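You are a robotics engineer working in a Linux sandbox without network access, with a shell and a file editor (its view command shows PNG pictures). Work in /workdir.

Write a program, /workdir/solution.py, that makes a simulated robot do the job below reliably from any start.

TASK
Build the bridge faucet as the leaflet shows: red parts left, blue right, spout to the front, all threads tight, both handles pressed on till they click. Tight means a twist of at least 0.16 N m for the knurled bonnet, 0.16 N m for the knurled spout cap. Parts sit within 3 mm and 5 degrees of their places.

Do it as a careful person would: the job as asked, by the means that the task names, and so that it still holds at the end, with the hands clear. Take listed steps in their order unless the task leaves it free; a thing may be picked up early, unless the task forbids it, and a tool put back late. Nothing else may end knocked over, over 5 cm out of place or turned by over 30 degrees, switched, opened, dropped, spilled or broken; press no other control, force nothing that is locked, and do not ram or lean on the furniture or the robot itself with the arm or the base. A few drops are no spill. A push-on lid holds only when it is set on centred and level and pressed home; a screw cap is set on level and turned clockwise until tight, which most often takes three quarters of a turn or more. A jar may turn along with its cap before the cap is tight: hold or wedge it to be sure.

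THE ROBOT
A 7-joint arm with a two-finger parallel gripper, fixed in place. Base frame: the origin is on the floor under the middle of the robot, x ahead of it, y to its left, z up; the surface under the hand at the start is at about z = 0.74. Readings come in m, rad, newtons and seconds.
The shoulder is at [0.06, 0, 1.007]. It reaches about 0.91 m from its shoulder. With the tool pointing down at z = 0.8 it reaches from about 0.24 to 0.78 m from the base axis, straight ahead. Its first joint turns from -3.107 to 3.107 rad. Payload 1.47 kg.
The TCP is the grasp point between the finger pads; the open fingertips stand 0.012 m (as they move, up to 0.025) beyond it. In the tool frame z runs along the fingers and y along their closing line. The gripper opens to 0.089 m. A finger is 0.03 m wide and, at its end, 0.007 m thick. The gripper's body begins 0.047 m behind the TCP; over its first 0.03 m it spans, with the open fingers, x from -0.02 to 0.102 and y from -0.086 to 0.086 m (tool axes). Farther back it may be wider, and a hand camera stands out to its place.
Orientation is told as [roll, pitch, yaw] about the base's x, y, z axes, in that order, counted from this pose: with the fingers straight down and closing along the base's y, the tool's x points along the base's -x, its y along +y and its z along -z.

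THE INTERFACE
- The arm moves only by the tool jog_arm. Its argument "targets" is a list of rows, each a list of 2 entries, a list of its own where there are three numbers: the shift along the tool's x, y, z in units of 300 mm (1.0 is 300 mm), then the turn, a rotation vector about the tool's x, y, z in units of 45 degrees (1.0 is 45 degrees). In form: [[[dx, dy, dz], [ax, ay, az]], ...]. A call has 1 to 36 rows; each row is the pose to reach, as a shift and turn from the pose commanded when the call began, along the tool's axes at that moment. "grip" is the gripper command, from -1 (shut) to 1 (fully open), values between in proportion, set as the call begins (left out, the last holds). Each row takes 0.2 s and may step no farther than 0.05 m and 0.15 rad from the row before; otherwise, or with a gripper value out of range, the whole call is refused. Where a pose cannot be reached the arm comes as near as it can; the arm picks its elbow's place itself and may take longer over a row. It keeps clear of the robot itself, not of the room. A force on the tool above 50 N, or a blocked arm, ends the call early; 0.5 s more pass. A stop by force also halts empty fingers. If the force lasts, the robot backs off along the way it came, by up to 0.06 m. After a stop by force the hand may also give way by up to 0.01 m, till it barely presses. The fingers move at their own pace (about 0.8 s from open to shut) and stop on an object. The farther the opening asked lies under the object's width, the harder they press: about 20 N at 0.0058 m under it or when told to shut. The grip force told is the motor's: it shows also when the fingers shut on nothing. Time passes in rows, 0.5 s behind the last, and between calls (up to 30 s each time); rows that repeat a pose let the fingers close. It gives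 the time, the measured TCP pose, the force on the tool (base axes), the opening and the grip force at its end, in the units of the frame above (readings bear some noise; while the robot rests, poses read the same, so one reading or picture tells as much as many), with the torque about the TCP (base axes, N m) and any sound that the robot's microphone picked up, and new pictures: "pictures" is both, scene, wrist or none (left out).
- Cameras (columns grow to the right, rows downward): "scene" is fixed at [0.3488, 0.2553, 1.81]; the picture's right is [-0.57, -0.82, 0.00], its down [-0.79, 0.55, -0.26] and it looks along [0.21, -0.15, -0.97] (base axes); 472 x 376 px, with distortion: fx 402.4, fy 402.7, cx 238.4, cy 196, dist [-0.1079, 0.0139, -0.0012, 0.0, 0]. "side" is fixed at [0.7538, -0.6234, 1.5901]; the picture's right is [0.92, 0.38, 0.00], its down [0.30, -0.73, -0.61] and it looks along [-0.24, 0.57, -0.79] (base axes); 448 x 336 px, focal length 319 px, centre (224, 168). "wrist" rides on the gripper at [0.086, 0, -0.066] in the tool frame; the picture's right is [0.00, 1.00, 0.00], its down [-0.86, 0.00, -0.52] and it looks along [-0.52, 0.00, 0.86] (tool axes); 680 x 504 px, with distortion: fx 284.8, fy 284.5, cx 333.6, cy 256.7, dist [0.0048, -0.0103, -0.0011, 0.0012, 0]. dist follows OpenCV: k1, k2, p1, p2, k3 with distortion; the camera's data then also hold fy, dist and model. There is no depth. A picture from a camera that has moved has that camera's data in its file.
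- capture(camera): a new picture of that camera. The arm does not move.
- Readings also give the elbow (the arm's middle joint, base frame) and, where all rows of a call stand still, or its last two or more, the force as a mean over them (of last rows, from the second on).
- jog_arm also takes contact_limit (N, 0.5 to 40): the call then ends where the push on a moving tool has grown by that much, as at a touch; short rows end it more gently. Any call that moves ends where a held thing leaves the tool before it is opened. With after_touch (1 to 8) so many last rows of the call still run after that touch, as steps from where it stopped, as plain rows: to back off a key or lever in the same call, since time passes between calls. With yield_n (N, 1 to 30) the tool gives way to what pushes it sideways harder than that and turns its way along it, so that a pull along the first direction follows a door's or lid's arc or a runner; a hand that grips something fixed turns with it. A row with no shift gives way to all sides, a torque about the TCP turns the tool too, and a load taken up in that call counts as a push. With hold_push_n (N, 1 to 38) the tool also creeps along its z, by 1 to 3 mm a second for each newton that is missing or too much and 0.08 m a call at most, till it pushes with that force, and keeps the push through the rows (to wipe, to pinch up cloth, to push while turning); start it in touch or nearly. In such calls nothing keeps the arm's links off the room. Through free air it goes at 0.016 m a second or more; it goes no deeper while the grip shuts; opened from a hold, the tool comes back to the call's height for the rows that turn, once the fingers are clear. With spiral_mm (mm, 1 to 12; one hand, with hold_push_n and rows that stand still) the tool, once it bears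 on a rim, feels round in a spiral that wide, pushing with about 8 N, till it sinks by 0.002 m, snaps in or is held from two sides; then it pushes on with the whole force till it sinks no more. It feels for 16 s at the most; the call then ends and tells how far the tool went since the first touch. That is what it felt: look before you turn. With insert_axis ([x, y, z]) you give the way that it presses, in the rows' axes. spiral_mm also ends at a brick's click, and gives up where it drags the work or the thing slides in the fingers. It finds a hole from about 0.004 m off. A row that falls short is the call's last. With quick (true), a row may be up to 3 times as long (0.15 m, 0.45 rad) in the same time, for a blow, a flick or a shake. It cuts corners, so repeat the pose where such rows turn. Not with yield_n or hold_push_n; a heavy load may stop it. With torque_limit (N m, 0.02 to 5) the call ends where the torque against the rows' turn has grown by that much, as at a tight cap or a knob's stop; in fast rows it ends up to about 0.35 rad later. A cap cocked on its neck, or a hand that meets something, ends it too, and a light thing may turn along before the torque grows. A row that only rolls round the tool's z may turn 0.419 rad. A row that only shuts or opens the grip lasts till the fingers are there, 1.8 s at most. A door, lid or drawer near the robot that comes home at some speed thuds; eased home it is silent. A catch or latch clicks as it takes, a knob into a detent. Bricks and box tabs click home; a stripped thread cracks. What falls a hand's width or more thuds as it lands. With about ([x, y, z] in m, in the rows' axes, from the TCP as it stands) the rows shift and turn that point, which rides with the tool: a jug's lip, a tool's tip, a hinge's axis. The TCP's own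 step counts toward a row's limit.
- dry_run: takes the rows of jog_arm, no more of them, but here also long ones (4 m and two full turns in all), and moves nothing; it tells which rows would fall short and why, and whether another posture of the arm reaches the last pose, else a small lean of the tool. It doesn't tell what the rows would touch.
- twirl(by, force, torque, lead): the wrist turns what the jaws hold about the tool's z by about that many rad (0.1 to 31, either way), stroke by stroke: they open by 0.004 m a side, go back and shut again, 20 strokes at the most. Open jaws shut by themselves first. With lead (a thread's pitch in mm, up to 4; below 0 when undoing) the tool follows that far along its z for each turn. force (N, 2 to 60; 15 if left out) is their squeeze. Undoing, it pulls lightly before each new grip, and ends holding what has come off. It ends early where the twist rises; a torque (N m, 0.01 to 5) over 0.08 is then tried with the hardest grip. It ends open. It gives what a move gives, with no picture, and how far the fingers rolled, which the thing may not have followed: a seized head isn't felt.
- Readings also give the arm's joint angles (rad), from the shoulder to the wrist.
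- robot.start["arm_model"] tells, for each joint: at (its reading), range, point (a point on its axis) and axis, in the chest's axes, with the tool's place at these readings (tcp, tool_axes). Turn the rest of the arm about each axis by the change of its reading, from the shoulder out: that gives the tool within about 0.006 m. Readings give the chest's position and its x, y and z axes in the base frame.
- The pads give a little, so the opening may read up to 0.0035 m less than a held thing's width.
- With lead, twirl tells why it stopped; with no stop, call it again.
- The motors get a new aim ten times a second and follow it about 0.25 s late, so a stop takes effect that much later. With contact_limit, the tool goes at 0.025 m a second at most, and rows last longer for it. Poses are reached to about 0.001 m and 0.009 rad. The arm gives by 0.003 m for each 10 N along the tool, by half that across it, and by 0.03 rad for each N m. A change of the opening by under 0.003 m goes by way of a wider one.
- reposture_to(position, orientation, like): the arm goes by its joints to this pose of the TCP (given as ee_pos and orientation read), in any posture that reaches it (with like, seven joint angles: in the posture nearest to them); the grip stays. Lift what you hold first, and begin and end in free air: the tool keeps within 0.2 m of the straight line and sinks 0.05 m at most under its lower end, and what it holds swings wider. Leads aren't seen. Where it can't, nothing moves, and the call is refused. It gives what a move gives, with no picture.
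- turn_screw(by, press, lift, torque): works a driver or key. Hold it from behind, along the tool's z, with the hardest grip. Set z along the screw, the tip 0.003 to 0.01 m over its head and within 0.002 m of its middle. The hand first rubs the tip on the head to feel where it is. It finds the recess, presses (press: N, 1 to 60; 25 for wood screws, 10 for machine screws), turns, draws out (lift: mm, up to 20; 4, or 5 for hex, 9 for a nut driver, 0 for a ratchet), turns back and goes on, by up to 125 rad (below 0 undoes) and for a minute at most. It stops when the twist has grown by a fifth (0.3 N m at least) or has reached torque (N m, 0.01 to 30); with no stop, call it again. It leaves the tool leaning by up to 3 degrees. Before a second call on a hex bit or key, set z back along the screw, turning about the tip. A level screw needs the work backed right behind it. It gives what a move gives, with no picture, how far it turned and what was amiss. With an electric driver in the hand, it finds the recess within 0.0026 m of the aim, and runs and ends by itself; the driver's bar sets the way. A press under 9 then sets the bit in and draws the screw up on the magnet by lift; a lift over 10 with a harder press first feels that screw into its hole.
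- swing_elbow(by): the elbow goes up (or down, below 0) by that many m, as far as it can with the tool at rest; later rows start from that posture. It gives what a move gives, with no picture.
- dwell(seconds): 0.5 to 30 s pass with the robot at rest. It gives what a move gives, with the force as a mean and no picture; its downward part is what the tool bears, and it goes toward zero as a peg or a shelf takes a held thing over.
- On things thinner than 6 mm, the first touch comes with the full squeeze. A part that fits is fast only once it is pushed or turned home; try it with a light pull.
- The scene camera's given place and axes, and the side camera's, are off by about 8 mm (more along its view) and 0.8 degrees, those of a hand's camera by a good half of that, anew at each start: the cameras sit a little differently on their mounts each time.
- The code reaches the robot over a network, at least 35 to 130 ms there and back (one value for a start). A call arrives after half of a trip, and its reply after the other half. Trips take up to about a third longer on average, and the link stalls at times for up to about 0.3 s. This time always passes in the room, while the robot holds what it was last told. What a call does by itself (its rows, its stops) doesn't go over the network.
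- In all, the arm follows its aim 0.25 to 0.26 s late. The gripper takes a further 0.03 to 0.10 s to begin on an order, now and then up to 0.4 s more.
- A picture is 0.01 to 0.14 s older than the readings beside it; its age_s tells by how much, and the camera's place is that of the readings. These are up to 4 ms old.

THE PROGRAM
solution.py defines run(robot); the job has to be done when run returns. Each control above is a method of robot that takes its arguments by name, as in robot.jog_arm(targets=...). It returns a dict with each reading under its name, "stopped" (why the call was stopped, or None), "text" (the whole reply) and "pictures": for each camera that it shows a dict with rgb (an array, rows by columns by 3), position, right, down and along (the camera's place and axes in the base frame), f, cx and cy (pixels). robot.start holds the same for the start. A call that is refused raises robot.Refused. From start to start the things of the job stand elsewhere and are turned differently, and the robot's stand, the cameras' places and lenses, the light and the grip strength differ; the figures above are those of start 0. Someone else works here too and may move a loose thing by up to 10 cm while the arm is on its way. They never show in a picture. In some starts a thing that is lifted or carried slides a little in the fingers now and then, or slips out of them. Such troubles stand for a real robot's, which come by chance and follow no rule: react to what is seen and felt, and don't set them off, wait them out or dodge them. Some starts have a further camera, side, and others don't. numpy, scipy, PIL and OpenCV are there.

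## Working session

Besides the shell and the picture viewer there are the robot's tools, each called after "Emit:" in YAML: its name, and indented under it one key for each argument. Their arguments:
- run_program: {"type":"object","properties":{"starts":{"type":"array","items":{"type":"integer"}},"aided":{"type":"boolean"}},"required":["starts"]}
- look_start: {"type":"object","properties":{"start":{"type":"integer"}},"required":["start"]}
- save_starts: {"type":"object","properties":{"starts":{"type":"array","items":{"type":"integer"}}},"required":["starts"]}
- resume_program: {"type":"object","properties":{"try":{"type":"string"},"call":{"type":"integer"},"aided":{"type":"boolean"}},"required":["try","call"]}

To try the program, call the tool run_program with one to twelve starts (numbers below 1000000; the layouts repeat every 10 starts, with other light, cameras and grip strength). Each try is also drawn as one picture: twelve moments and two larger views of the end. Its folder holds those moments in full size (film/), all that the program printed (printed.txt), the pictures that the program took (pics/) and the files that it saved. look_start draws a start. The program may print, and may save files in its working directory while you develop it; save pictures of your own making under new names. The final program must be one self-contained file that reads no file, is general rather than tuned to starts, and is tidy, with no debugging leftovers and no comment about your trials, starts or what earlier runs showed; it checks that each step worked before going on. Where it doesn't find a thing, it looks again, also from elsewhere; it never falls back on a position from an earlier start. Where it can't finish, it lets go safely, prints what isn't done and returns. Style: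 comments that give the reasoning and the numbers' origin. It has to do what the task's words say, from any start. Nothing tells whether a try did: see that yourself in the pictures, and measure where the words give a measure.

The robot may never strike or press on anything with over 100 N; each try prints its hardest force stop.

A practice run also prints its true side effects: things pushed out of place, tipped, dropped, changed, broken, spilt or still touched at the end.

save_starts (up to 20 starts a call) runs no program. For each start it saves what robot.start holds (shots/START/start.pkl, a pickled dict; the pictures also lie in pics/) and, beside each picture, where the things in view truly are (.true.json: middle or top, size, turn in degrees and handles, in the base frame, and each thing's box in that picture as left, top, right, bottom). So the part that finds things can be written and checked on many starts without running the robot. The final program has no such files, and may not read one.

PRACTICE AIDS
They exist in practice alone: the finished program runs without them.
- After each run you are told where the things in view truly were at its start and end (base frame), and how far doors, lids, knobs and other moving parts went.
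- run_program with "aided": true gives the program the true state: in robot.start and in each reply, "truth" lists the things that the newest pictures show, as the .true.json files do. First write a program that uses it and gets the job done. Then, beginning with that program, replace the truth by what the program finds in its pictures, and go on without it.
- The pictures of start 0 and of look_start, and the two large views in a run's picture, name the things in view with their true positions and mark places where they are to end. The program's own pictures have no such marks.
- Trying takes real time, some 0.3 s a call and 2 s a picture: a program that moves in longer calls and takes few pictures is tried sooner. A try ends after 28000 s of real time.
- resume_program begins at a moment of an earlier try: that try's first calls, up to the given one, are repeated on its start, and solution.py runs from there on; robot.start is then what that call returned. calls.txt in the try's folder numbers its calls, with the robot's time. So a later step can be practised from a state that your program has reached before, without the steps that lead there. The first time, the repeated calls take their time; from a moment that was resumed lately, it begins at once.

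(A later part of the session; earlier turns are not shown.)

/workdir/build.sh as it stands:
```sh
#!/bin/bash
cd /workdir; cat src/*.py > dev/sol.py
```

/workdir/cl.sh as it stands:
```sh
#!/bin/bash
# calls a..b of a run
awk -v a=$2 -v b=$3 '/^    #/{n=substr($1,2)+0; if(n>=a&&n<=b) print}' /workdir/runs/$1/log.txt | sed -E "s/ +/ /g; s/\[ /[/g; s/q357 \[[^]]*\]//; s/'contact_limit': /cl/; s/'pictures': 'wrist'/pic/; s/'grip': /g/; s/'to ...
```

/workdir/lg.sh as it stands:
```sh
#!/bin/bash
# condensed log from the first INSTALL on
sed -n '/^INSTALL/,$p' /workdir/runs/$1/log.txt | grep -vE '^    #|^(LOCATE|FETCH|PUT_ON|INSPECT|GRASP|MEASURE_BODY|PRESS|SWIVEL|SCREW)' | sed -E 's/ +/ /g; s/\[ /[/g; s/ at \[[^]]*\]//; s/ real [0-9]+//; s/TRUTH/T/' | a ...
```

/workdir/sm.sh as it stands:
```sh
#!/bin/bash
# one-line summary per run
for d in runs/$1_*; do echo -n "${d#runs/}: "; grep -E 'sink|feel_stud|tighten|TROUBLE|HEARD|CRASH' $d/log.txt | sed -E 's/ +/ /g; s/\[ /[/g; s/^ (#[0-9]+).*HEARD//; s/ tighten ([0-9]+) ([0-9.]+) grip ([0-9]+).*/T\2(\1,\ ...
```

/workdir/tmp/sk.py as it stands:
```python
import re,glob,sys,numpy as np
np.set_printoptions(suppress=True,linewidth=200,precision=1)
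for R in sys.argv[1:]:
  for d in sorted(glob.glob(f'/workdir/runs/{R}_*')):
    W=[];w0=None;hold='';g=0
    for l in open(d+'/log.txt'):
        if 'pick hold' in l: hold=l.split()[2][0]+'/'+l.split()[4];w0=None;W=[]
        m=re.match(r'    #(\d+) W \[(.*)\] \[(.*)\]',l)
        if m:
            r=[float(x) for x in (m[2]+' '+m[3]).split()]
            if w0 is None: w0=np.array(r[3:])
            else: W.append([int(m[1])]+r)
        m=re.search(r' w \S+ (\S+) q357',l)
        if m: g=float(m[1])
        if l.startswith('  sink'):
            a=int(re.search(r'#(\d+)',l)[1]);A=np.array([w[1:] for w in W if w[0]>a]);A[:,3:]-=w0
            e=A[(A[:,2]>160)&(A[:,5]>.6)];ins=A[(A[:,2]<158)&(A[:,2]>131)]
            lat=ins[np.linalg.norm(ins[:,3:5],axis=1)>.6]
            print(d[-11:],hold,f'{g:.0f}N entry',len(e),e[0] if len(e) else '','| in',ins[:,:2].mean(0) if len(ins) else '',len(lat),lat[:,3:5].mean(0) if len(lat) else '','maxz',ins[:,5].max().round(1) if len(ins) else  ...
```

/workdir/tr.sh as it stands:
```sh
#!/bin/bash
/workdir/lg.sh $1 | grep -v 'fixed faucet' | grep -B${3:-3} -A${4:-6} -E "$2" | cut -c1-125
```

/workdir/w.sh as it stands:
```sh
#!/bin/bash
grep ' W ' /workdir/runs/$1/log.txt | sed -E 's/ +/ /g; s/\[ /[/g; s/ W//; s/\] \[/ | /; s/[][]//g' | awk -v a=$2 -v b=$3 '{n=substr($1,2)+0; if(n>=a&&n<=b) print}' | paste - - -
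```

Emit:
run_program:
  starts: [80,81,82,83,84,85,86,87,88,89]
  aided: false

```text
start 80: the program ran to its end; ended at 1495 s after 829 calls; force stops 0; side effects: none; picture: runs/033_start80/film.png
truly, at the start (base frame, m): faucet body on its granite slab middle [0.67, 0.083, 0.829], turned 126.0 degrees; red cartridge middle [0.728, -0.282, 0.791], turned -109.0 degrees; blue cartridge middle [0.722, 0.309, 0.791], turned -99.0 degrees; porcelain collar middle [0.524, 0.306, 0.761], turned -34.0 degrees; swan neck spout middle [0.536, -0.272, 0.815], turned -19.0 degrees; knurled bonnet middle [0.478, 0.11, 0.757], turned 77.0 degrees; hot handle middle [0.667, 0.366, 0.769], turned 70.0 degrees; knurled bonnet middle [0.493, -0.116, 0.757], turned -78.0 degrees; cold handle middle [0.636, -0.386, 0.769], turned -114.0 degrees; knurled spout cap middle [0.423, 0.423, 0.752], turned 73.0 degrees; spout board middle [0.604, -0.303, 0.764], turned -109.0 degrees
truly, at the end (base frame, m): faucet body on its granite slab middle [0.67, 0.083, 0.829], turned 126.0 degrees; red cartridge middle [0.711, -0.011, 0.874], turned -79.0 degrees; blue cartridge middle [0.594, 0.151, 0.874], turned -103.0 degrees; porcelain collar middle [0.652, 0.069, 0.859], turned -31.0 degrees; swan neck spout middle [0.706, 0.11, 0.928], turned 127.0 degrees; knurled bonnet middle [0.711, -0.011, 0.864], turned 52.0 degrees; hot handle middle [0.711, -0.011, 0.908], turned 36.0 degrees; knurled bonnet middle [0.594, 0.151, 0.864], turned 12.0 degrees; cold handle middle [0.594, 0.151, 0.908], turned -54.0 degrees; knurled spout cap middle [0.653, 0.07, 0.925], turned -41.0 degrees
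collar: the fingers missed it
The faucet is built.

start 81: the program ran to its end; ended at 1413 s after 784 calls; force stops 0; side effects: none; picture: runs/033_start81/film.png
truly, at the start (base frame, m): faucet body on its granite slab middle [0.483, -0.075, 0.829], turned -3.0 degrees; red cartridge middle [0.707, -0.282, 0.791], turned -99.0 degrees; blue cartridge middle [0.725, 0.229, 0.791], turned -87.0 degrees; porcelain collar middle [0.636, 0.29, 0.761], turned -26.0 degrees; swan neck spout middle [0.516, -0.303, 0.815], turned -9.0 degrees; knurled bonnet middle [0.546, 0.421, 0.763], turned 129.0 degrees; hot handle middle [0.662, 0.17, 0.769], turned -100.0 degrees; knurled bonnet middle [0.656, -0.289, 0.771], turned -78.0 degrees; cold handle middle [0.61, -0.382, 0.769], turned -99.0 degrees; knurled spout cap middle [0.516, 0.124, 0.758], turned -88.0 degrees; spout board middle [0.589, -0.323, 0.764], turned -99.0 degrees
truly, at the end (base frame, m): faucet body on its granite slab middle [0.484, -0.075, 0.829], turned -3.0 degrees; red cartridge middle [0.385, -0.048, 0.874], turned -78.0 degrees; blue cartridge middle [0.584, -0.059, 0.874], turned -110.0 degrees; porcelain collar middle [0.485, -0.054, 0.859], turned -2.0 degrees; swan neck spout middle [0.481, -0.12, 0.928], turned -3.0 degrees; knurled bonnet middle [0.585, -0.059, 0.864], turned 44.0 degrees; hot handle middle [0.385, -0.048, 0.908], turned -93.0 degrees; knurled bonnet middle [0.385, -0.048, 0.864], turned -63.0 degrees; cold handle middle [0.585, -0.059, 0.908], turned -93.0 degrees; knurled spout cap middle [0.485, -0.054, 0.925], turned 143.0 degrees
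collar: it is no longer there
The faucet is built.

start 82: the program ran to its end; ended at 1372 s after 745 calls; force stops 0; side effects: none; picture: runs/033_start82/film.png
truly, at the start (base frame, m): faucet body on its granite slab middle [0.493, -0.136, 0.829], turned 154.0 degrees; red cartridge middle [0.679, -0.377, 0.791], turned -101.0 degrees; blue cartridge middle [0.702, 0.176, 0.791], turned -101.0 degrees; porcelain collar middle [0.692, -0.062, 0.747], turned -66.0 degrees; swan neck spout middle [0.487, -0.393, 0.815], turned -11.0 degrees; knurled bonnet middle [0.567, 0.182, 0.771], turned -68.0 degrees; hot handle middle [0.767, 0.031, 0.755], turned -134.0 degrees; knurled bonnet middle [0.787, -0.162, 0.757], turned -178.0 degrees; cold handle middle [0.594, -0.467, 0.769], turned -18.0 degrees; knurled spout cap middle [0.645, 0.056, 0.758], turned 134.0 degrees
truly, at the end (base frame, m): faucet body on its granite slab middle [0.493, -0.136, 0.829], turned 154.0 degrees; red cartridge middle [0.572, -0.2, 0.874], turned -97.0 degrees; blue cartridge middle [0.393, -0.111, 0.874], turned -128.0 degrees; porcelain collar middle [0.483, -0.156, 0.859], turned -87.0 degrees; swan neck spout middle [0.512, -0.096, 0.928], turned 154.0 degrees; knurled bonnet middle [0.572, -0.2, 0.864], turned -87.0 degrees; hot handle middle [0.572, -0.2, 0.908], turned 64.0 degrees; knurled bonnet middle [0.393, -0.111, 0.864], turned -16.0 degrees; cold handle middle [0.393, -0.111, 0.908], turned -26.0 degrees; knurled spout cap middle [0.483, -0.156, 0.925], turned 82.0 degrees
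The faucet is built.

start 83: the program ran to its end; ended at 1353 s after 742 calls; force stops 0; side effects: none; picture: runs/033_start83/film.png
truly, at the start (base frame, m): faucet body on its granite slab middle [0.613, 0.001, 0.829], turned -84.0 degrees; red cartridge middle [0.74, -0.296, 0.791], turned -105.0 degrees; blue cartridge middle [0.673, 0.28, 0.791], turned -97.0 degrees; porcelain collar middle [0.465, 0.045, 0.747], turned 38.0 degrees; swan neck spout middle [0.548, -0.299, 0.815], turned -15.0 degrees; knurled bonnet middle [0.512, 0.455, 0.771], turned 159.0 degrees; hot handle middle [0.66, 0.414, 0.769], turned 2.0 degrees; knurled bonnet middle [0.485, -0.31, 0.771], turned -150.0 degrees; cold handle middle [0.658, -0.362, 0.769], turned 126.0 degrees; knurled spout cap middle [0.739, 0.168, 0.758], turned -54.0 degrees; spout board middle [0.619, -0.325, 0.764], turned -105.0 degrees
truly, at the end (base frame, m): faucet body on its granite slab middle [0.612, 0.001, 0.829], turned -84.0 degrees; red cartridge middle [0.623, 0.102, 0.874], turned -72.0 degrees; blue cartridge middle [0.645, -0.096, 0.874], turned -131.0 degrees; porcelain collar middle [0.635, 0.004, 0.859], turned 42.0 degrees; swan neck spout middle [0.567, -0.004, 0.928], turned -84.0 degrees; knurled bonnet middle [0.645, -0.096, 0.864], turned 94.0 degrees; hot handle middle [0.623, 0.103, 0.908], turned 7.0 degrees; knurled bonnet middle [0.623, 0.103, 0.864], turned 53.0 degrees; cold handle middle [0.645, -0.096, 0.908], turned -174.0 degrees; knurled spout cap middle [0.634, 0.003, 0.925], turned -84.0 degrees
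The faucet is built.

start 84: the program ran to its end; ended at 1448 s after 801 calls; force stops 0; side effects: none; picture: runs/033_start84/film.png
truly, at the start (base frame, m): faucet body on its granite slab middle [0.632, -0.165, 0.829], turned -88.0 degrees; red cartridge middle [0.744, -0.42, 0.791], turned -96.0 degrees; blue cartridge middle [0.73, 0.065, 0.791], turned -90.0 degrees; porcelain collar middle [0.473, -0.049, 0.747], turned 153.0 degrees; swan neck spout middle [0.554, -0.454, 0.815], turned -6.0 degrees; knurled bonnet middle [0.522, -0.212, 0.757], turned 103.0 degrees; hot handle middle [0.754, 0.157, 0.769], turned 102.0 degrees; knurled bonnet middle [0.737, -0.221, 0.757], turned 58.0 degrees; cold handle middle [0.637, -0.522, 0.769], turned 175.0 degrees; knurled spout cap middle [0.643, 0.266, 0.758], turned 87.0 degrees
truly, at the end (base frame, m): faucet body on its granite slab middle [0.631, -0.165, 0.829], turned -88.0 degrees; red cartridge middle [0.65, -0.065, 0.874], turned -78.0 degrees; blue cartridge middle [0.656, -0.264, 0.874], turned -124.0 degrees; porcelain collar middle [0.653, -0.164, 0.859], turned 146.0 degrees; swan neck spout middle [0.586, -0.166, 0.928], turned -89.0 degrees; knurled bonnet middle [0.656, -0.265, 0.864], turned 110.0 degrees; hot handle middle [0.651, -0.065, 0.908], turned 91.0 degrees; knurled bonnet middle [0.651, -0.065, 0.864], turned 10.0 degrees; cold handle middle [0.656, -0.265, 0.908], turned -178.0 degrees; knurled spout cap middle [0.653, -0.165, 0.925], turned 4.0 degrees
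The faucet is built.

start 85: the program ran to its end; ended at 1581 s after 946 calls; force stops 0; side effects: none; picture: runs/033_start85/film.png
truly, at the start (base frame, m): faucet body on its granite slab middle [0.64, -0.085, 0.829], turned -177.0 degrees; red cartridge middle [0.705, -0.246, 0.791], turned -94.0 degrees; blue cartridge middle [0.707, 0.301, 0.791], turned -97.0 degrees; porcelain collar middle [0.534, 0.066, 0.747], turned -16.0 degrees; swan neck spout middle [0.517, -0.287, 0.815], turned -4.0 degrees; knurled bonnet middle [0.72, 0.159, 0.759], turned 165.0 degrees; hot handle middle [0.649, 0.099, 0.755], turned -158.0 degrees; knurled bonnet middle [0.573, -0.206, 0.771], turned 79.0 degrees; cold handle middle [0.618, -0.356, 0.769], turned -94.0 degrees; knurled spout cap middle [0.736, 0.11, 0.758], turned -53.0 degrees
truly, at the end (base frame, m): faucet body on its granite slab middle [0.64, -0.085, 0.829], turned -177.0 degrees; red cartridge middle [0.741, -0.101, 0.874], turned -87.0 degrees; blue cartridge middle [0.541, -0.112, 0.874], turned -133.0 degrees; porcelain collar middle [0.641, -0.107, 0.859], turned -36.0 degrees; swan neck spout middle [0.636, -0.04, 0.928], turned -176.0 degrees; knurled bonnet middle [0.741, -0.101, 0.864], turned 64.0 degrees; hot handle middle [0.741, -0.101, 0.908], turned -86.0 degrees; knurled bonnet middle [0.541, -0.113, 0.864], turned 99.0 degrees; cold handle middle [0.541, -0.113, 0.908], turned -87.0 degrees; knurled spout cap middle [0.641, -0.107, 0.925], turned -140.0 degrees
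The faucet is built.

start 86: the program ran to its end; ended at 1487 s after 853 calls; force stops 0; side effects: none; picture: runs/033_start86/film.png
truly, at the start (base frame, m): faucet body on its granite slab middle [0.48, -0.012, 0.829], turned -105.0 degrees; red cartridge middle [0.739, -0.254, 0.791], turned -87.0 degrees; blue cartridge middle [0.712, 0.265, 0.791], turned -94.0 degrees; porcelain collar middle [0.698, 0.186, 0.747], turned 26.0 degrees; swan neck spout middle [0.557, -0.317, 0.815], turned 3.0 degrees; knurled bonnet middle [0.545, 0.438, 0.771], turned -129.0 degrees; hot handle middle [0.71, 0.387, 0.769], turned -66.0 degrees; knurled bonnet middle [0.67, -0.047, 0.757], turned -152.0 degrees; cold handle middle [0.657, -0.359, 0.769], turned 79.0 degrees; knurled spout cap middle [0.497, 0.247, 0.772], turned -118.0 degrees; collar board middle [0.606, 0.332, 0.753], turned -94.0 degrees
truly, at the end (base frame, m): faucet body on its granite slab middle [0.48, -0.012, 0.829], turned -105.0 degrees; red cartridge middle [0.527, 0.079, 0.874], turned -59.0 degrees; blue cartridge middle [0.476, -0.114, 0.874], turned -131.0 degrees; porcelain collar middle [0.501, -0.018, 0.859], turned -50.0 degrees; swan neck spout middle [0.437, -0.001, 0.928], turned -105.0 degrees; knurled bonnet middle [0.476, -0.114, 0.864], turned -170.0 degrees; hot handle middle [0.526, 0.079, 0.908], turned -104.0 degrees; knurled bonnet middle [0.526, 0.079, 0.864], turned -132.0 degrees; cold handle middle [0.476, -0.114, 0.908], turned 76.0 degrees; knurled spout cap middle [0.501, -0.018, 0.925], turned -138.0 degrees
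right bonnet: it slipped in the fingers or out of them
The faucet is built.

start 87: the program ran to its end; ended at 1398 s after 772 calls; force stops 0; side effects: none; picture: runs/033_start87/film.png
truly, at the start (base frame, m): faucet body on its granite slab middle [0.583, 0.007, 0.829], turned -124.0 degrees; red cartridge middle [0.698, -0.24, 0.791], turned -92.0 degrees; blue cartridge middle [0.721, 0.268, 0.791], turned -86.0 degrees; porcelain collar middle [0.527, 0.431, 0.761], turned -36.0 degrees; swan neck spout middle [0.511, -0.286, 0.815], turned -2.0 degrees; knurled bonnet middle [0.71, 0.402, 0.771], turned -29.0 degrees; hot handle middle [0.633, 0.377, 0.769], turned -86.0 degrees; knurled bonnet middle [0.66, -0.188, 0.771], turned 91.0 degrees; cold handle middle [0.628, -0.323, 0.769], turned 170.0 degrees; knurled spout cap middle [0.802, 0.272, 0.758], turned 78.0 degrees; spout board middle [0.586, -0.296, 0.764], turned -92.0 degrees
truly, at the end (base frame, m): faucet body on its granite slab middle [0.583, 0.007, 0.829], turned -124.0 degrees; red cartridge middle [0.657, 0.078, 0.874], turned -60.0 degrees; blue cartridge middle [0.546, -0.088, 0.874], turned -111.0 degrees; porcelain collar middle [0.602, -0.005, 0.859], turned -81.0 degrees; swan neck spout middle [0.546, 0.032, 0.928], turned -123.0 degrees; knurled bonnet middle [0.546, -0.088, 0.864], turned -55.0 degrees; hot handle middle [0.657, 0.078, 0.908], turned -124.0 degrees; knurled bonnet middle [0.657, 0.078, 0.864], turned 129.0 degrees; cold handle middle [0.546, -0.088, 0.908], turned -124.0 degrees; knurled spout cap middle [0.602, -0.005, 0.925], turned 65.0 degrees
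The faucet is built.

start 88: the program ran to its end; ended at 1558 s after 867 calls; force stops 0; side effects: none; picture: runs/033_start88/film.png
truly, at the start (base frame, m): faucet body on its granite slab middle [0.482, 0.045, 0.829], turned -8.0 degrees; red cartridge middle [0.681, -0.263, 0.791], turned -89.0 degrees; blue cartridge middle [0.717, 0.267, 0.791], turned -86.0 degrees; porcelain collar middle [0.817, 0.311, 0.747], turned -52.0 degrees; swan neck spout middle [0.497, -0.32, 0.815], turned 1.0 degrees; knurled bonnet middle [0.457, 0.313, 0.771], turned 34.0 degrees; hot handle middle [0.709, 0.331, 0.769], turned -133.0 degrees; knurled bonnet middle [0.538, -0.081, 0.757], turned -96.0 degrees; cold handle middle [0.604, -0.38, 0.769], turned -89.0 degrees; knurled spout cap middle [0.496, 0.474, 0.752], turned 74.0 degrees
truly, at the end (base frame, m): faucet body on its granite slab middle [0.481, 0.045, 0.829], turned -8.0 degrees; red cartridge middle [0.385, 0.08, 0.874], turned -59.0 degrees; blue cartridge middle [0.583, 0.053, 0.874], turned -100.0 degrees; porcelain collar middle [0.484, 0.067, 0.859], turned -23.0 degrees; swan neck spout middle [0.474, 0.001, 0.928], turned -9.0 degrees; knurled bonnet middle [0.584, 0.054, 0.864], turned 13.0 degrees; hot handle middle [0.385, 0.081, 0.908], turned 172.0 degrees; knurled bonnet middle [0.385, 0.081, 0.864], turned -65.0 degrees; cold handle middle [0.584, 0.054, 0.908], turned -98.0 degrees; knurled spout cap middle [0.484, 0.067, 0.925], turned -87.0 degrees
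The faucet is built.

start 89: the program ran to its end; ended at 1434 s after 755 calls; force stops 0; side effects: none; picture: runs/033_start89/film.png
truly, at the start (base frame, m): faucet body on its granite slab middle [0.523, -0.133, 0.829], turned 158.0 degrees; red cartridge middle [0.695, -0.34, 0.791], turned -95.0 degrees; blue cartridge middle [0.709, 0.223, 0.791], turned -79.0 degrees; porcelain collar middle [0.496, 0.064, 0.747], turned -85.0 degrees; swan neck spout middle [0.506, -0.375, 0.815], turned -5.0 degrees; knurled bonnet middle [0.716, 0.078, 0.757], turned -87.0 degrees; hot handle middle [0.723, 0.297, 0.769], turned -95.0 degrees; knurled bonnet middle [0.599, -0.283, 0.771], turned 178.0 degrees; cold handle middle [0.607, -0.41, 0.769], turned -17.0 degrees; knurled spout cap middle [0.589, 0.053, 0.758], turned -130.0 degrees; spout board middle [0.58, -0.39, 0.764], turned -95.0 degrees
truly, at the end (base frame, m): faucet body on its granite slab middle [0.523, -0.132, 0.829], turned 158.0 degrees; red cartridge middle [0.609, -0.19, 0.874], turned -89.0 degrees; blue cartridge middle [0.422, -0.116, 0.874], turned -121.0 degrees; porcelain collar middle [0.515, -0.154, 0.859], turned -115.0 degrees; swan neck spout middle [0.539, -0.09, 0.928], turned 159.0 degrees; knurled bonnet middle [0.422, -0.116, 0.864], turned -106.0 degrees; hot handle middle [0.608, -0.19, 0.908], turned -111.0 degrees; knurled bonnet middle [0.608, -0.19, 0.864], turned -166.0 degrees; cold handle middle [0.422, -0.116, 0.908], turned -22.0 degrees; knurled spout cap middle [0.515, -0.153, 0.925], turned -58.0 degrees
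The faucet is built.
```

```bash
cd /workdir; mkdir -p tmp/src_033; cp src/*.py tmp/src_033; ./sm.sh 033; python3 tmp/sk.py 033 | awk '{printf "%s %s %s; ", substr($1,1,3) substr($1,10), $3, $NF} END {print ""}'; ./tr.sh 033_start80 "missed" 6 12; ./tr.sh 033_start81 "no longer" 6 8;  ./tr.sh 033_start86 "slipped" 6 10
```

```text
033_start80: T0.23(8,27N)|T0.24(10,24N)|TROUBLE the fingers missed it| sink #469-571 foot [0.5 -2.4 123.4] push [-0.7 -2.5 2.5]|T0.25(4,27N)| snap| snap
033_start81: T0.24(7,28N)|T0.25(8,27N)|TROUBLE it is no longer there| sink #437-543 foot [0. -2.4 123.7] push [0.5 -1.1 2.2]|T0.24(6,27N)| snap| snap
033_start82: T0.23(6,25N)|T0.23(8,25N)| sink #407-515 foot [0.3 -2.8 123.6] push [0.4 -0.3 5.6]|T0.24(8,26N)| snap| snap
033_start83: T0.23(5,27N)|T0.23(5,26N)| sink #390-492 foot [0.3 -1.5 126.6] push [0.2 -0.7 2.5]|T0.24(13,27N)| snap| snap
033_start84: T0.24(8,27N)|T0.23(13,27N)| sink #425-529 foot [0.4 -2.2 124.9] push [-0.7 -0.5 2.8]|T0.23(5,28N)| snap| snap
033_start85: T0.24(7,24N)|T0.23(10,25N)| sink #435-461 foot [0.9 0.3 171.9] push [-0.1 -0.4 1. ]| feel_stud 92 True h 174.8| sink #554-640 foot [0.1 -1.8 124.6] push [-0. -0.9 2.4]|T0.23(9,27N)| snap| snap
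033_start86: T0.23(9,27N)|!it slipped in the fing|T0.23(10,25N)| sink #451-547 foot [-0.2 -1.5 130.6] push [0.5 -0.7 2.2]| sink #548-566 foot [0.1 -2.4 130.2] push [-0. 0.2 3.4]| sink #567-581 foot [0. -2.2 130.2] push [1.2 -2.8 4.6]|T0.25(10,28N)| snap| snap
033_start87: T0.23(6,26N)|T0.23(9,27N)| sink #422-524 foot [-0.1 -0.6 125.8] push [0.6 -0.8 2.4]|T0.23(5,28N)| snap| snap
033_start88: T0.24(9,19N)|T0.24(5,19N)| sink #414-510 foot [-0.3 -3.2 128.2] push [1.2 -0.9 4.3]| sink #511-527 foot [0.7 -2.2 125. ] push [0.3 -1.5 2.1]|T0.16(16,20N)|T0.23(4,20N)| snap| snap
033_start89: T0.23(10,27N)|T0.23(9,24N)| sink #419-525 foot [0.3 -1.8 124.3] push [0.1 -0.7 2.3]|T0.24(10,27N)| snap| snap
03380 28N 123.4; 03381 28N 123.7; 03382 26N 123.6; 03383 28N 126.6; 03384 28N 124.9; 03385 27N 171.9; 03385 28N 124.6; 03386 28N 130.6; 03386 28N 130.2; 03386 28N 130.2; 03387 28N 125.8; 03388 21N 128.2; 03388 20N 125.0; 03389 27N 124.3; 
5; fixed right bonnet v[51, 52, 53] 0.80 tilt 0.8 seat [0.2 1.6 109.4]
6;1;3;1;5;0;0; tighten 10 0.24 grip 24.4
 fixed right bonnet v[58, 59, 60] 0.84 tilt 0.2 seat [-0.2 0.5 107.4]
INSTALL #363 collar
 loose collar v[61, 62, 63] 1.30 tilt 0.0
 pick hold 0/16 slant 0 grip [-0. 0. 27.3] tooltilt 0 then None
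6;TROUBLE the fingers missed it
RECOVER #382
INSTALL #395 collar
 loose collar v[69, 70, 71] -0.07 tilt 0.0
 loose collar v[70, 69] 0.42 tilt 87.8
 loose collar v[70, 71, 69] 1.24 tilt 0.0
 loose collar v[70, 69] 0.19 tilt 34.6
 loose collar v[70, 69] 0.26 tilt 17.9
 loose collar v[69] 0.71 tilt 38.6
 loose collar v[72, 73, 74] 1.37 tilt 0.0
 pick hold 0/16 slant 0 grip [-0. 0. 27.3] tooltilt 0 then None
1; held v76 0.00 tilt 0.2 moved [0.1 0. 0.4] 0.2
 held v77 0.00 tilt 0.3 moved [0.1 -0. 0.2] 0.4 seat [2.9 0.1 197.9]
1; fixed right bonnet v[53, 54, 55] 0.78 tilt 0.2 seat [0.3 -0.1 111.2]
1;0;0;5;2;1;0; tighten 8 0.25 grip 27.9
 fixed right bonnet v[60, 61, 62] 0.80 tilt 0.1 seat [-0.1 -0.2 106.4]
INSTALL #328 collar
 loose collar v[63, 64, 65] 1.27 tilt 0.0
 pick hold 0/16 slant 0 grip [-0. 0. 27.3] tooltilt 0 then None
TROUBLE it is no longer there
RECOVER #339
INSTALL #352 collar
 loose collar v[71, 72, 73] -0.07 tilt 0.0
 loose collar v[73, 72, 71] 1.38 tilt 0.0
 loose collar v[72, 71] 0.42 tilt 12.6
 loose collar v[72] 0.64 tilt 39.8
 loose collar v[72] 0.58 tilt 0.0
 loose collar v[71] 0.62 tilt 0.0
5; fixed left bonnet v[35, 36, 37] 0.79 tilt 0.9 seat [0.2 -1.6 109.5]
0;4;1;2;10;0;1; tighten 9 0.23 grip 27.7
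 fixed left bonnet v[42, 43, 44] 0.76 tilt 0.7 seat [0.3 -0.2 107. ]
INSTALL #236 right bonnet
 loose right bonnet v[45, 46, 47] 1.11 tilt 0.0
 pick hold 0/16 slant 0 grip [-0. 0. 28.] tooltilt 0 then None
2;TROUBLE it slipped in the fingers or out of them
RECOVER #253
INSTALL #267 right bonnet
 loose right bonnet v[53, 54, 55] 1.16 tilt 0.0
 pick hold 0/16 slant 0 grip [-0. 0. 28.] tooltilt 0 then None
3; held v57 0.00 tilt 0.3 moved [0. -0. 0.4] -0.1
 held v58 0.00 tilt 0.4 moved [0. 0. 0.4] -0.2 seat [0.1 1.4 191.8]
1; fixed right bonnet v[59, 60, 61] 0.72 tilt 0.5 seat [-0. -1.2 109.5]
4;1;0;0;2;0;0; tighten 10 0.23 grip 25.1
 fixed right bonnet v[66, 67, 68] 0.81 tilt 0.3 seat [-0.2 -0.2 106.5]
INSTALL #379 collar
```

View /workdir/runs/033_start86/film.png

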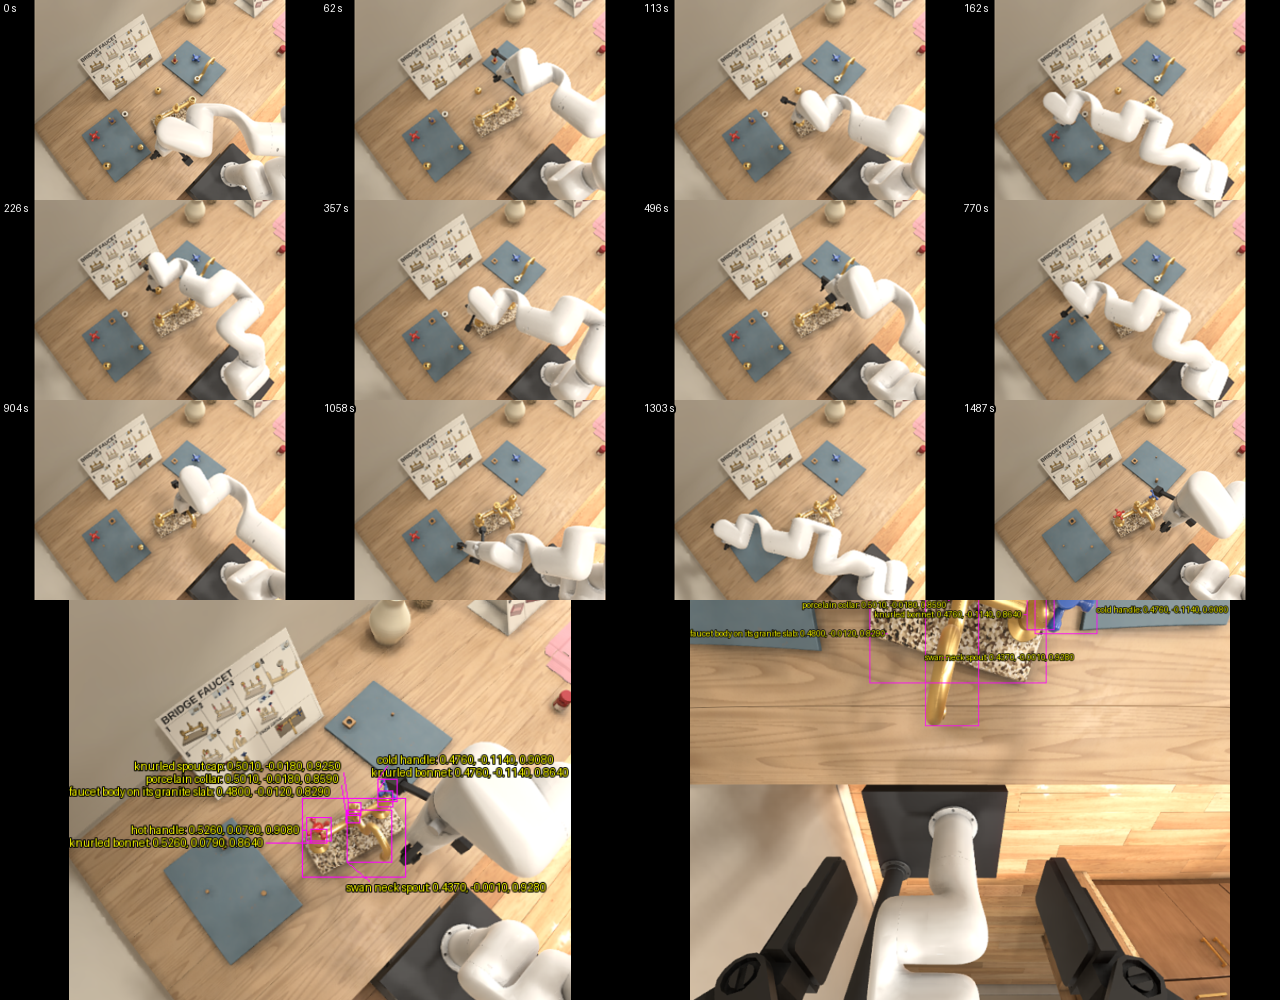

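```bash
cd /workdir && python3 tmp/sk.py 028 033; ./w.sh 033_start86 500 581; ./lg.sh 033_start86 | sed -n '/INSTALL.* spout$/,/spout cap/p' | head -20; ./cl.sh 033_start86 246 256
```

```text
028_start70 0/0 28N entry 0  | in [ 0.4 -0.7] 5 [-0.2  0.1] maxz 0.2 end 125.2
028_start71 0/0 28N entry 0  | in [-0.1 -0.5] 0  maxz 0.1 end 125.5
028_start72 0/0 28N entry 0  | in [ 0.2 -0.3] 4 [-0.6 -1.1] maxz 0.4 end 125.3
028_start73 0/0 23N entry 0  | in [-0.  -0.4] 0  maxz 0.3 end 125.3
028_start74 0/0 28N entry 0  | in [-0.9  0.3] 4 [ 0.6 -0.5] maxz 0.7 end 125.1
028_start75 0/0 24N entry 0  | in [-0.2 -0.4] 2 [ 1.3 -0.7] maxz 0.3 end 124.5
028_start76 0/0 28N entry 1 [ -0.4  -0.2 164.8   0.8  -0.5   1.2] | in [-0.  -0.4] 0  maxz 0.3 end 124.4
028_start77 0/0 28N entry 0  | in [-0.1 -0.2] 2 [-0.2  0.1] maxz 0.2 end 125.8
028_start78 0/0 21N entry 3 [  0.5  -1.1 164.5  -0.5  -2.9   2.8] | in [ 0.5 -3.6] 4 [-0.7 -1.1] maxz 4.6 end 143.1
028_start78 0/0 20N entry 6 [  0.1  -1.1 164.3   0.1  -1.6   1.6] | in [  1.3 -16.5] 21 [ 0. -2.] maxz 2.5 end 121.6
028_start79 0/0 23N entry 2 [  0.6  -1.1 164.3   0.4  -2.5   3.2] | in [ 0.8 -2.1] 1 [ 0.1 -0.6] maxz 0.2 end 124.8
033_start80 0/0 28N entry 0  | in [ 0.2 -0.6] 4 [0.1 0.1] maxz 0.7 end 123.4
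033_start81 0/0 28N entry 0  | in [-0.1 -0.5] 1 [ 0.  -0.7] maxz 0.0 end 123.7
033_start82 0/0 26N entry 0  | in [ 0.2 -0.5] 3 [ 0.1 -1.4] maxz 0.5 end 123.6
033_start83 0/0 28N entry 0  | in [-0.3 -0.4] 0  maxz 0.3 end 126.6
033_start84 0/0 28N entry 0  | in [ 0.1 -0.8] 3 [-0.6  0.1] maxz 0.4 end 124.9
033_start85 0/0 27N entry 4 [  0.5   0.4 172.3   0.3  -0.4   1.5] | in  0  maxz  end 171.9
033_start85 0/0 28N entry 0  | in [ 0.1 -0. ] 4 [-0.1 -0.8] maxz 0.2 end 124.6
033_start86 0/0 28N entry 1 [  0.   -0.3 170.4   0.5  -1.2   2.3] | in [ 0.2 -0.9] 2 [ 0.5 -2. ] maxz 2.3 end 130.6
033_start86 0/0 28N entry 0  | in [ 0.3 -0.5] 3 [ 0.5 -0.4] maxz 2.4 end 130.2
033_start86 0/0 28N entry 0  | in [-0.1 -0.7] 0  maxz 0.6 end 130.2
033_start87 0/0 28N entry 0  | in [ 0.2 -1. ] 7 [-0.  -0.1] maxz 0.2 end 125.8
033_start88 0/0 21N entry 2 [  0.1  -1.1 164.7  -0.2  -1.4   1.7] | in [-0.4 -2.2] 7 [ 0.  -0.6] maxz 0.1 end 128.2
033_start88 0/0 20N entry 0  | in [-0.2 -0.5] 1 [ 0.2 -0.6] maxz -0.1 end 125.0
033_start89 0/0 27N entry 0  | in [ 0.2 -0.5] 3 [ 0.4 -0.6] maxz 0.1 end 124.3
 #501 -0.5 -1.3 155.6 | -0.2 0. -3. 	 #503 -0.6 -1. 153.6 | -0.2 0.1 -3.1	 #505 -0.6 -1.2 152.5 | -0.1 0. -3. 
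 #507 0.7 -0.6 151.6 | -0.2 -0.1 -3.1	 #509 0.8 -0.5 149.8 | -0.1 -0.1 -3.1	 #511 0.8 -0.8 148.7 | 0.2 0.1 -3. 
 #513 0.7 -0.9 146.9 | -0.1 0. -3. 	 #515 0.6 -0.8 146.1 | -0.1 0.1 -3. 	 #517 -0.1 -1.6 144.8 | 0.1 0. -2.8
 #519 0.4 -0.7 143.7 | -0. -0. -3.	 #521 0.4 -0.5 142.5 | 0.2 0. -3. 	 #523 -0.6 -1. 141.5 | 0.5 0. -3.2
 #525 -0. -1.4 140.6 | -0.1 -0.2 -2.8	 #527 -0.2 -1.3 139.7 | 0. 0. -3.1	 #529 -0. -1.3 138.4 | 0.2 0. -2.6
 #531 0.4 -0.6 137.1 | -0.1 -0. -3. 	 #533 -0. -0.4 135.7 | 0.3 -2.2 -2.9	 #535 0.4 -0.6 135.3 | -0.3 -0.1 -2.6
 #537 0.6 -0.6 133.4 | -0. -0. -3.	 #539 0.1 -1.5 132.4 | -0. 0.1 -2.9	 #541 -0.2 -0.9 131.2 | 0.4 -1.9 -0.5
 #543 0.6 -1.4 131.2 | 0.1 -0. -2.6	 #545 0.3 -1.5 131.  | -0.1 -0.7 -0.4	 #547 -0.2 -1.5 130.6 | 0.4 -0.7 -0.6
 #550 0.1 0.1 133.7 | -0.1 0.1 -3. 	 #552 1.1 -0.1 132.9 | -0.3 -0.1 -2.8	 #554 0.1 -0.4 131.6 | 0.5 -0.2 -1.4
 #556 -0. -0.3 131.6 | 0.4 -0.5 -1.4	 #558 -0. -1.8 131.1 | 0.2 -0.6 -0.4	 #560 -0. -1.9 131.  | 0.1 -0.6 -0.2
 #562 0. -2. 131. | -0.1 0.5 -2.7	 #564 0.1 -0.9 130.9 | 0.5 -2.5 1.8	 #566 0.1 -2.4 130.2 | -0.1 0.2 0.5
 #569 -0. -0.8 133.5 | -0.2 0. -3.2	 #571 -0.3 -0.7 132.4 | 0. 0.1 -3. 	 #573 -0.1 -0.7 131.7 | 0. -0.4 -2.2
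 #575 -0.2 -0.8 131.  | -0.2 -2. 1.8	 #577 -0.2 -2.1 130.2 | 0.3 -0.9 -0.3	 #579 0. -2.4 130.2 | -0.7 0.5 -2.7
 #581 0. -2.2 130.2 | 1.1 -2.8 1.8		
INSTALL #425 spout
 loose spout v[79, 80, 81] 1.12 tilt 2.1
 pick hold 0/16 slant 0 grip [-0. -65. 91.] tooltilt 2 then None
6; held v83 0.00 tilt 2.9 moved [0.6 -0.4 -0.8] 0.5
 held v84 0.00 tilt 4.0 moved [5.1 0. -4.9] 4.1 seat [-0.9 4.3 207.2] spin -0.2
 sink #451-547 aside [-0. -0.4] foot [-0.2 -1.5 130.6] push [0.5 -0.7 2.2]
 infer_pivot moved [0.5 1.8 1.7] [1.4 0. -0. ]
 sink #548-566 aside [-0. -0.4] foot [0.1 -2.4 130.2] push [-0. 0.2 3.4]
 infer_pivot moved [-0.9 2.2 2. ] [1.8 0. -0. ]
 sink #567-581 aside [-0. -0.4] foot [0. -2.2 130.2] push [1.2 -2.8 4.6]
 fixed spout v[85, 86, 87] 0.88 tilt 1.9 seat [0.2 0.6 126.6] spin -0.4
INSTALL #592 spout cap
INSTALL #826 spout
 fixed spout v[124, 125, 126] 0.82 tilt 1.7 seat [-0.2 0.2 126.7] spin -0.9
 pick hold 0/16 slant 0 grip [-0. -65. 91.] tooltilt 2 then None
2;0;INSTALL #842 spout
 fixed spout v[127, 128, 129] 0.81 tilt 2.0 seat [0.1 0.6 127.1] spin -0.2
RECOVER #851
 #246 468.9 repo0 [533.3 434.1 113.2] F [0.1 -0.3 -0.5] [0.01 -0.01 0.0] w 0.0546 0.0  
 #247 470.5 repo0 [546.1 438.8 91.8] F [0.2 -1.3 0.0] [-0.01 0.02 0.0] w 0.0546 0.1  
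 #248 471.3 jog_1 {pic} [545.9 439.2 92. ] F [-0.18 -0.23 0.39] [-0.02 -0.02 0.02] w 0.0546 0.1  
 #249 473.9 jog_10 {cl8} [545.8 439.3 44. ] F [0.2 -0.7 0.8] [0.02 0.01 -0.02] w 0.0546 0.0  
 #250 474.8 jog_1 [546. 439.4 44.1] F [-0.1 0.4 -0.1] [0.01 -0.03 0.01] w 0.0546 0.1  
 #251 475.6 jog_1 [545.7 439.2 41.7] F [-0.7 -0.3 0.1] [0.0 0.02 0.01] w 0.0546 0.1  
 #252 476.8 jog_1 {g-1.0} [545.8 439.1 41.8] F [0.19 -0.08 0.25] [0.03 0.03 0.01] w 0.039 28.4  
 #253 479.4 jog_11 {cl12} [545. 439.2 80.1] F [-0.5 0.1 0.5] [-0.01 0.02 0.0] w 0.0001 21.6  STOP row 11: the held thing left the tool; the command 
 #254 480.5 jog_3 [544.9 439.1 80.5] F [-0.17 0.2 0.29] [0.02 0.02 0.01] w 0.0001 22.0  
 #255 482.2 jog_1 {g1} [544.9 439.2 80.4] F [0.08 0.01 0.24] [-0.03 0.0 0.01] w 0.0888 0.1  
 #256 484.1 repo0 [577.3 206.2 212.1] F [0.0 0.4 -0.1] [0.01 0.04 0.01] w 0.0888 0.1  
```

```bash
cd /workdir; ls pics tmp/*.png | head -30; awk 'length>120 {print FILENAME": "FNR}' src/*.py; python3 -m pyflakes dev/sol.py 2>&1 | head; grep -n -i -E "trial|start [0-9]|run [0-9]|debug|todo|earlier|practice|truth" src/*.py
```

```text
tmp/a.png
tmp/all_scene.png
tmp/all_side.png
tmp/all_wrist.png
tmp/b.png
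tmp/bad_8_7.png
tmp/ls_017_start4.png
tmp/ls_017_start8.png
tmp/ls_019_start22.png
tmp/ls_019_start24.png
tmp/ls_019_start25.png
tmp/ls_019_start28.png
tmp/ls_019_start30.png
tmp/ls_024_start24.png
tmp/ls_024_start28.png
tmp/ls_025_start34.png
tmp/ls_025_start37.png
tmp/ls_a.png
tmp/m.png
tmp/m2.png
tmp/map1.png
tmp/map10.png
tmp/map11.png
tmp/map15.png
tmp/map2.png
tmp/map3.png
tmp/map4.png
tmp/map5.png
tmp/map6.png
tmp/map7.png
python3.13: No module named pyflakes
```

```bash
cd /workdir && ./build.sh && cp dev/sol.py solution.py && python3 - <<'EOF'
import ast,re,collections
s=open('/workdir/solution.py').read(); t=ast.parse(s)
names=[]
for n in ast.walk(t):
    if isinstance(n,(ast.FunctionDef,ast.ClassDef)): names.append(n.name)
    elif isinstance(n,(ast.Import,ast.ImportFrom)): names+=[a.asname or a.name for a in n.names]
for n in t.body:
    if isinstance(n,ast.Assign): names+=[x.id for x in ast.walk(n.targets[0]) if isinstance(x,ast.Name)]
print([n for n in set(names) if len(re.findall(r'\b'+n+r'\b',s))<2])
# unused locals
for f in ast.walk(t):
    if isinstance(f,ast.FunctionDef):
        st={x.id for x in ast.walk(f) if isinstance(x,ast.Name) and isinstance(x.ctx,ast.Store)}|{a.arg for a in f.args.args}
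        ld={x.id for x in ast.walk(f) if isinstance(x,ast.Name) and isinstance(x.ctx,ast.Load)}
        if st-ld-{'_'}: print(f.name,st-ld)
print(len(s.splitlines()), 'open(' in s)
EOF
grep -n "print(" solution.py
```

```text
[]
votes {'level'}
1806 False
1788:                print(f"{name}: {trouble}")
1801:            print(f"moving clear: {trouble}")
1802:        print(f"Not done: {', '.join(left)}." if left else "The faucet is built.")
```

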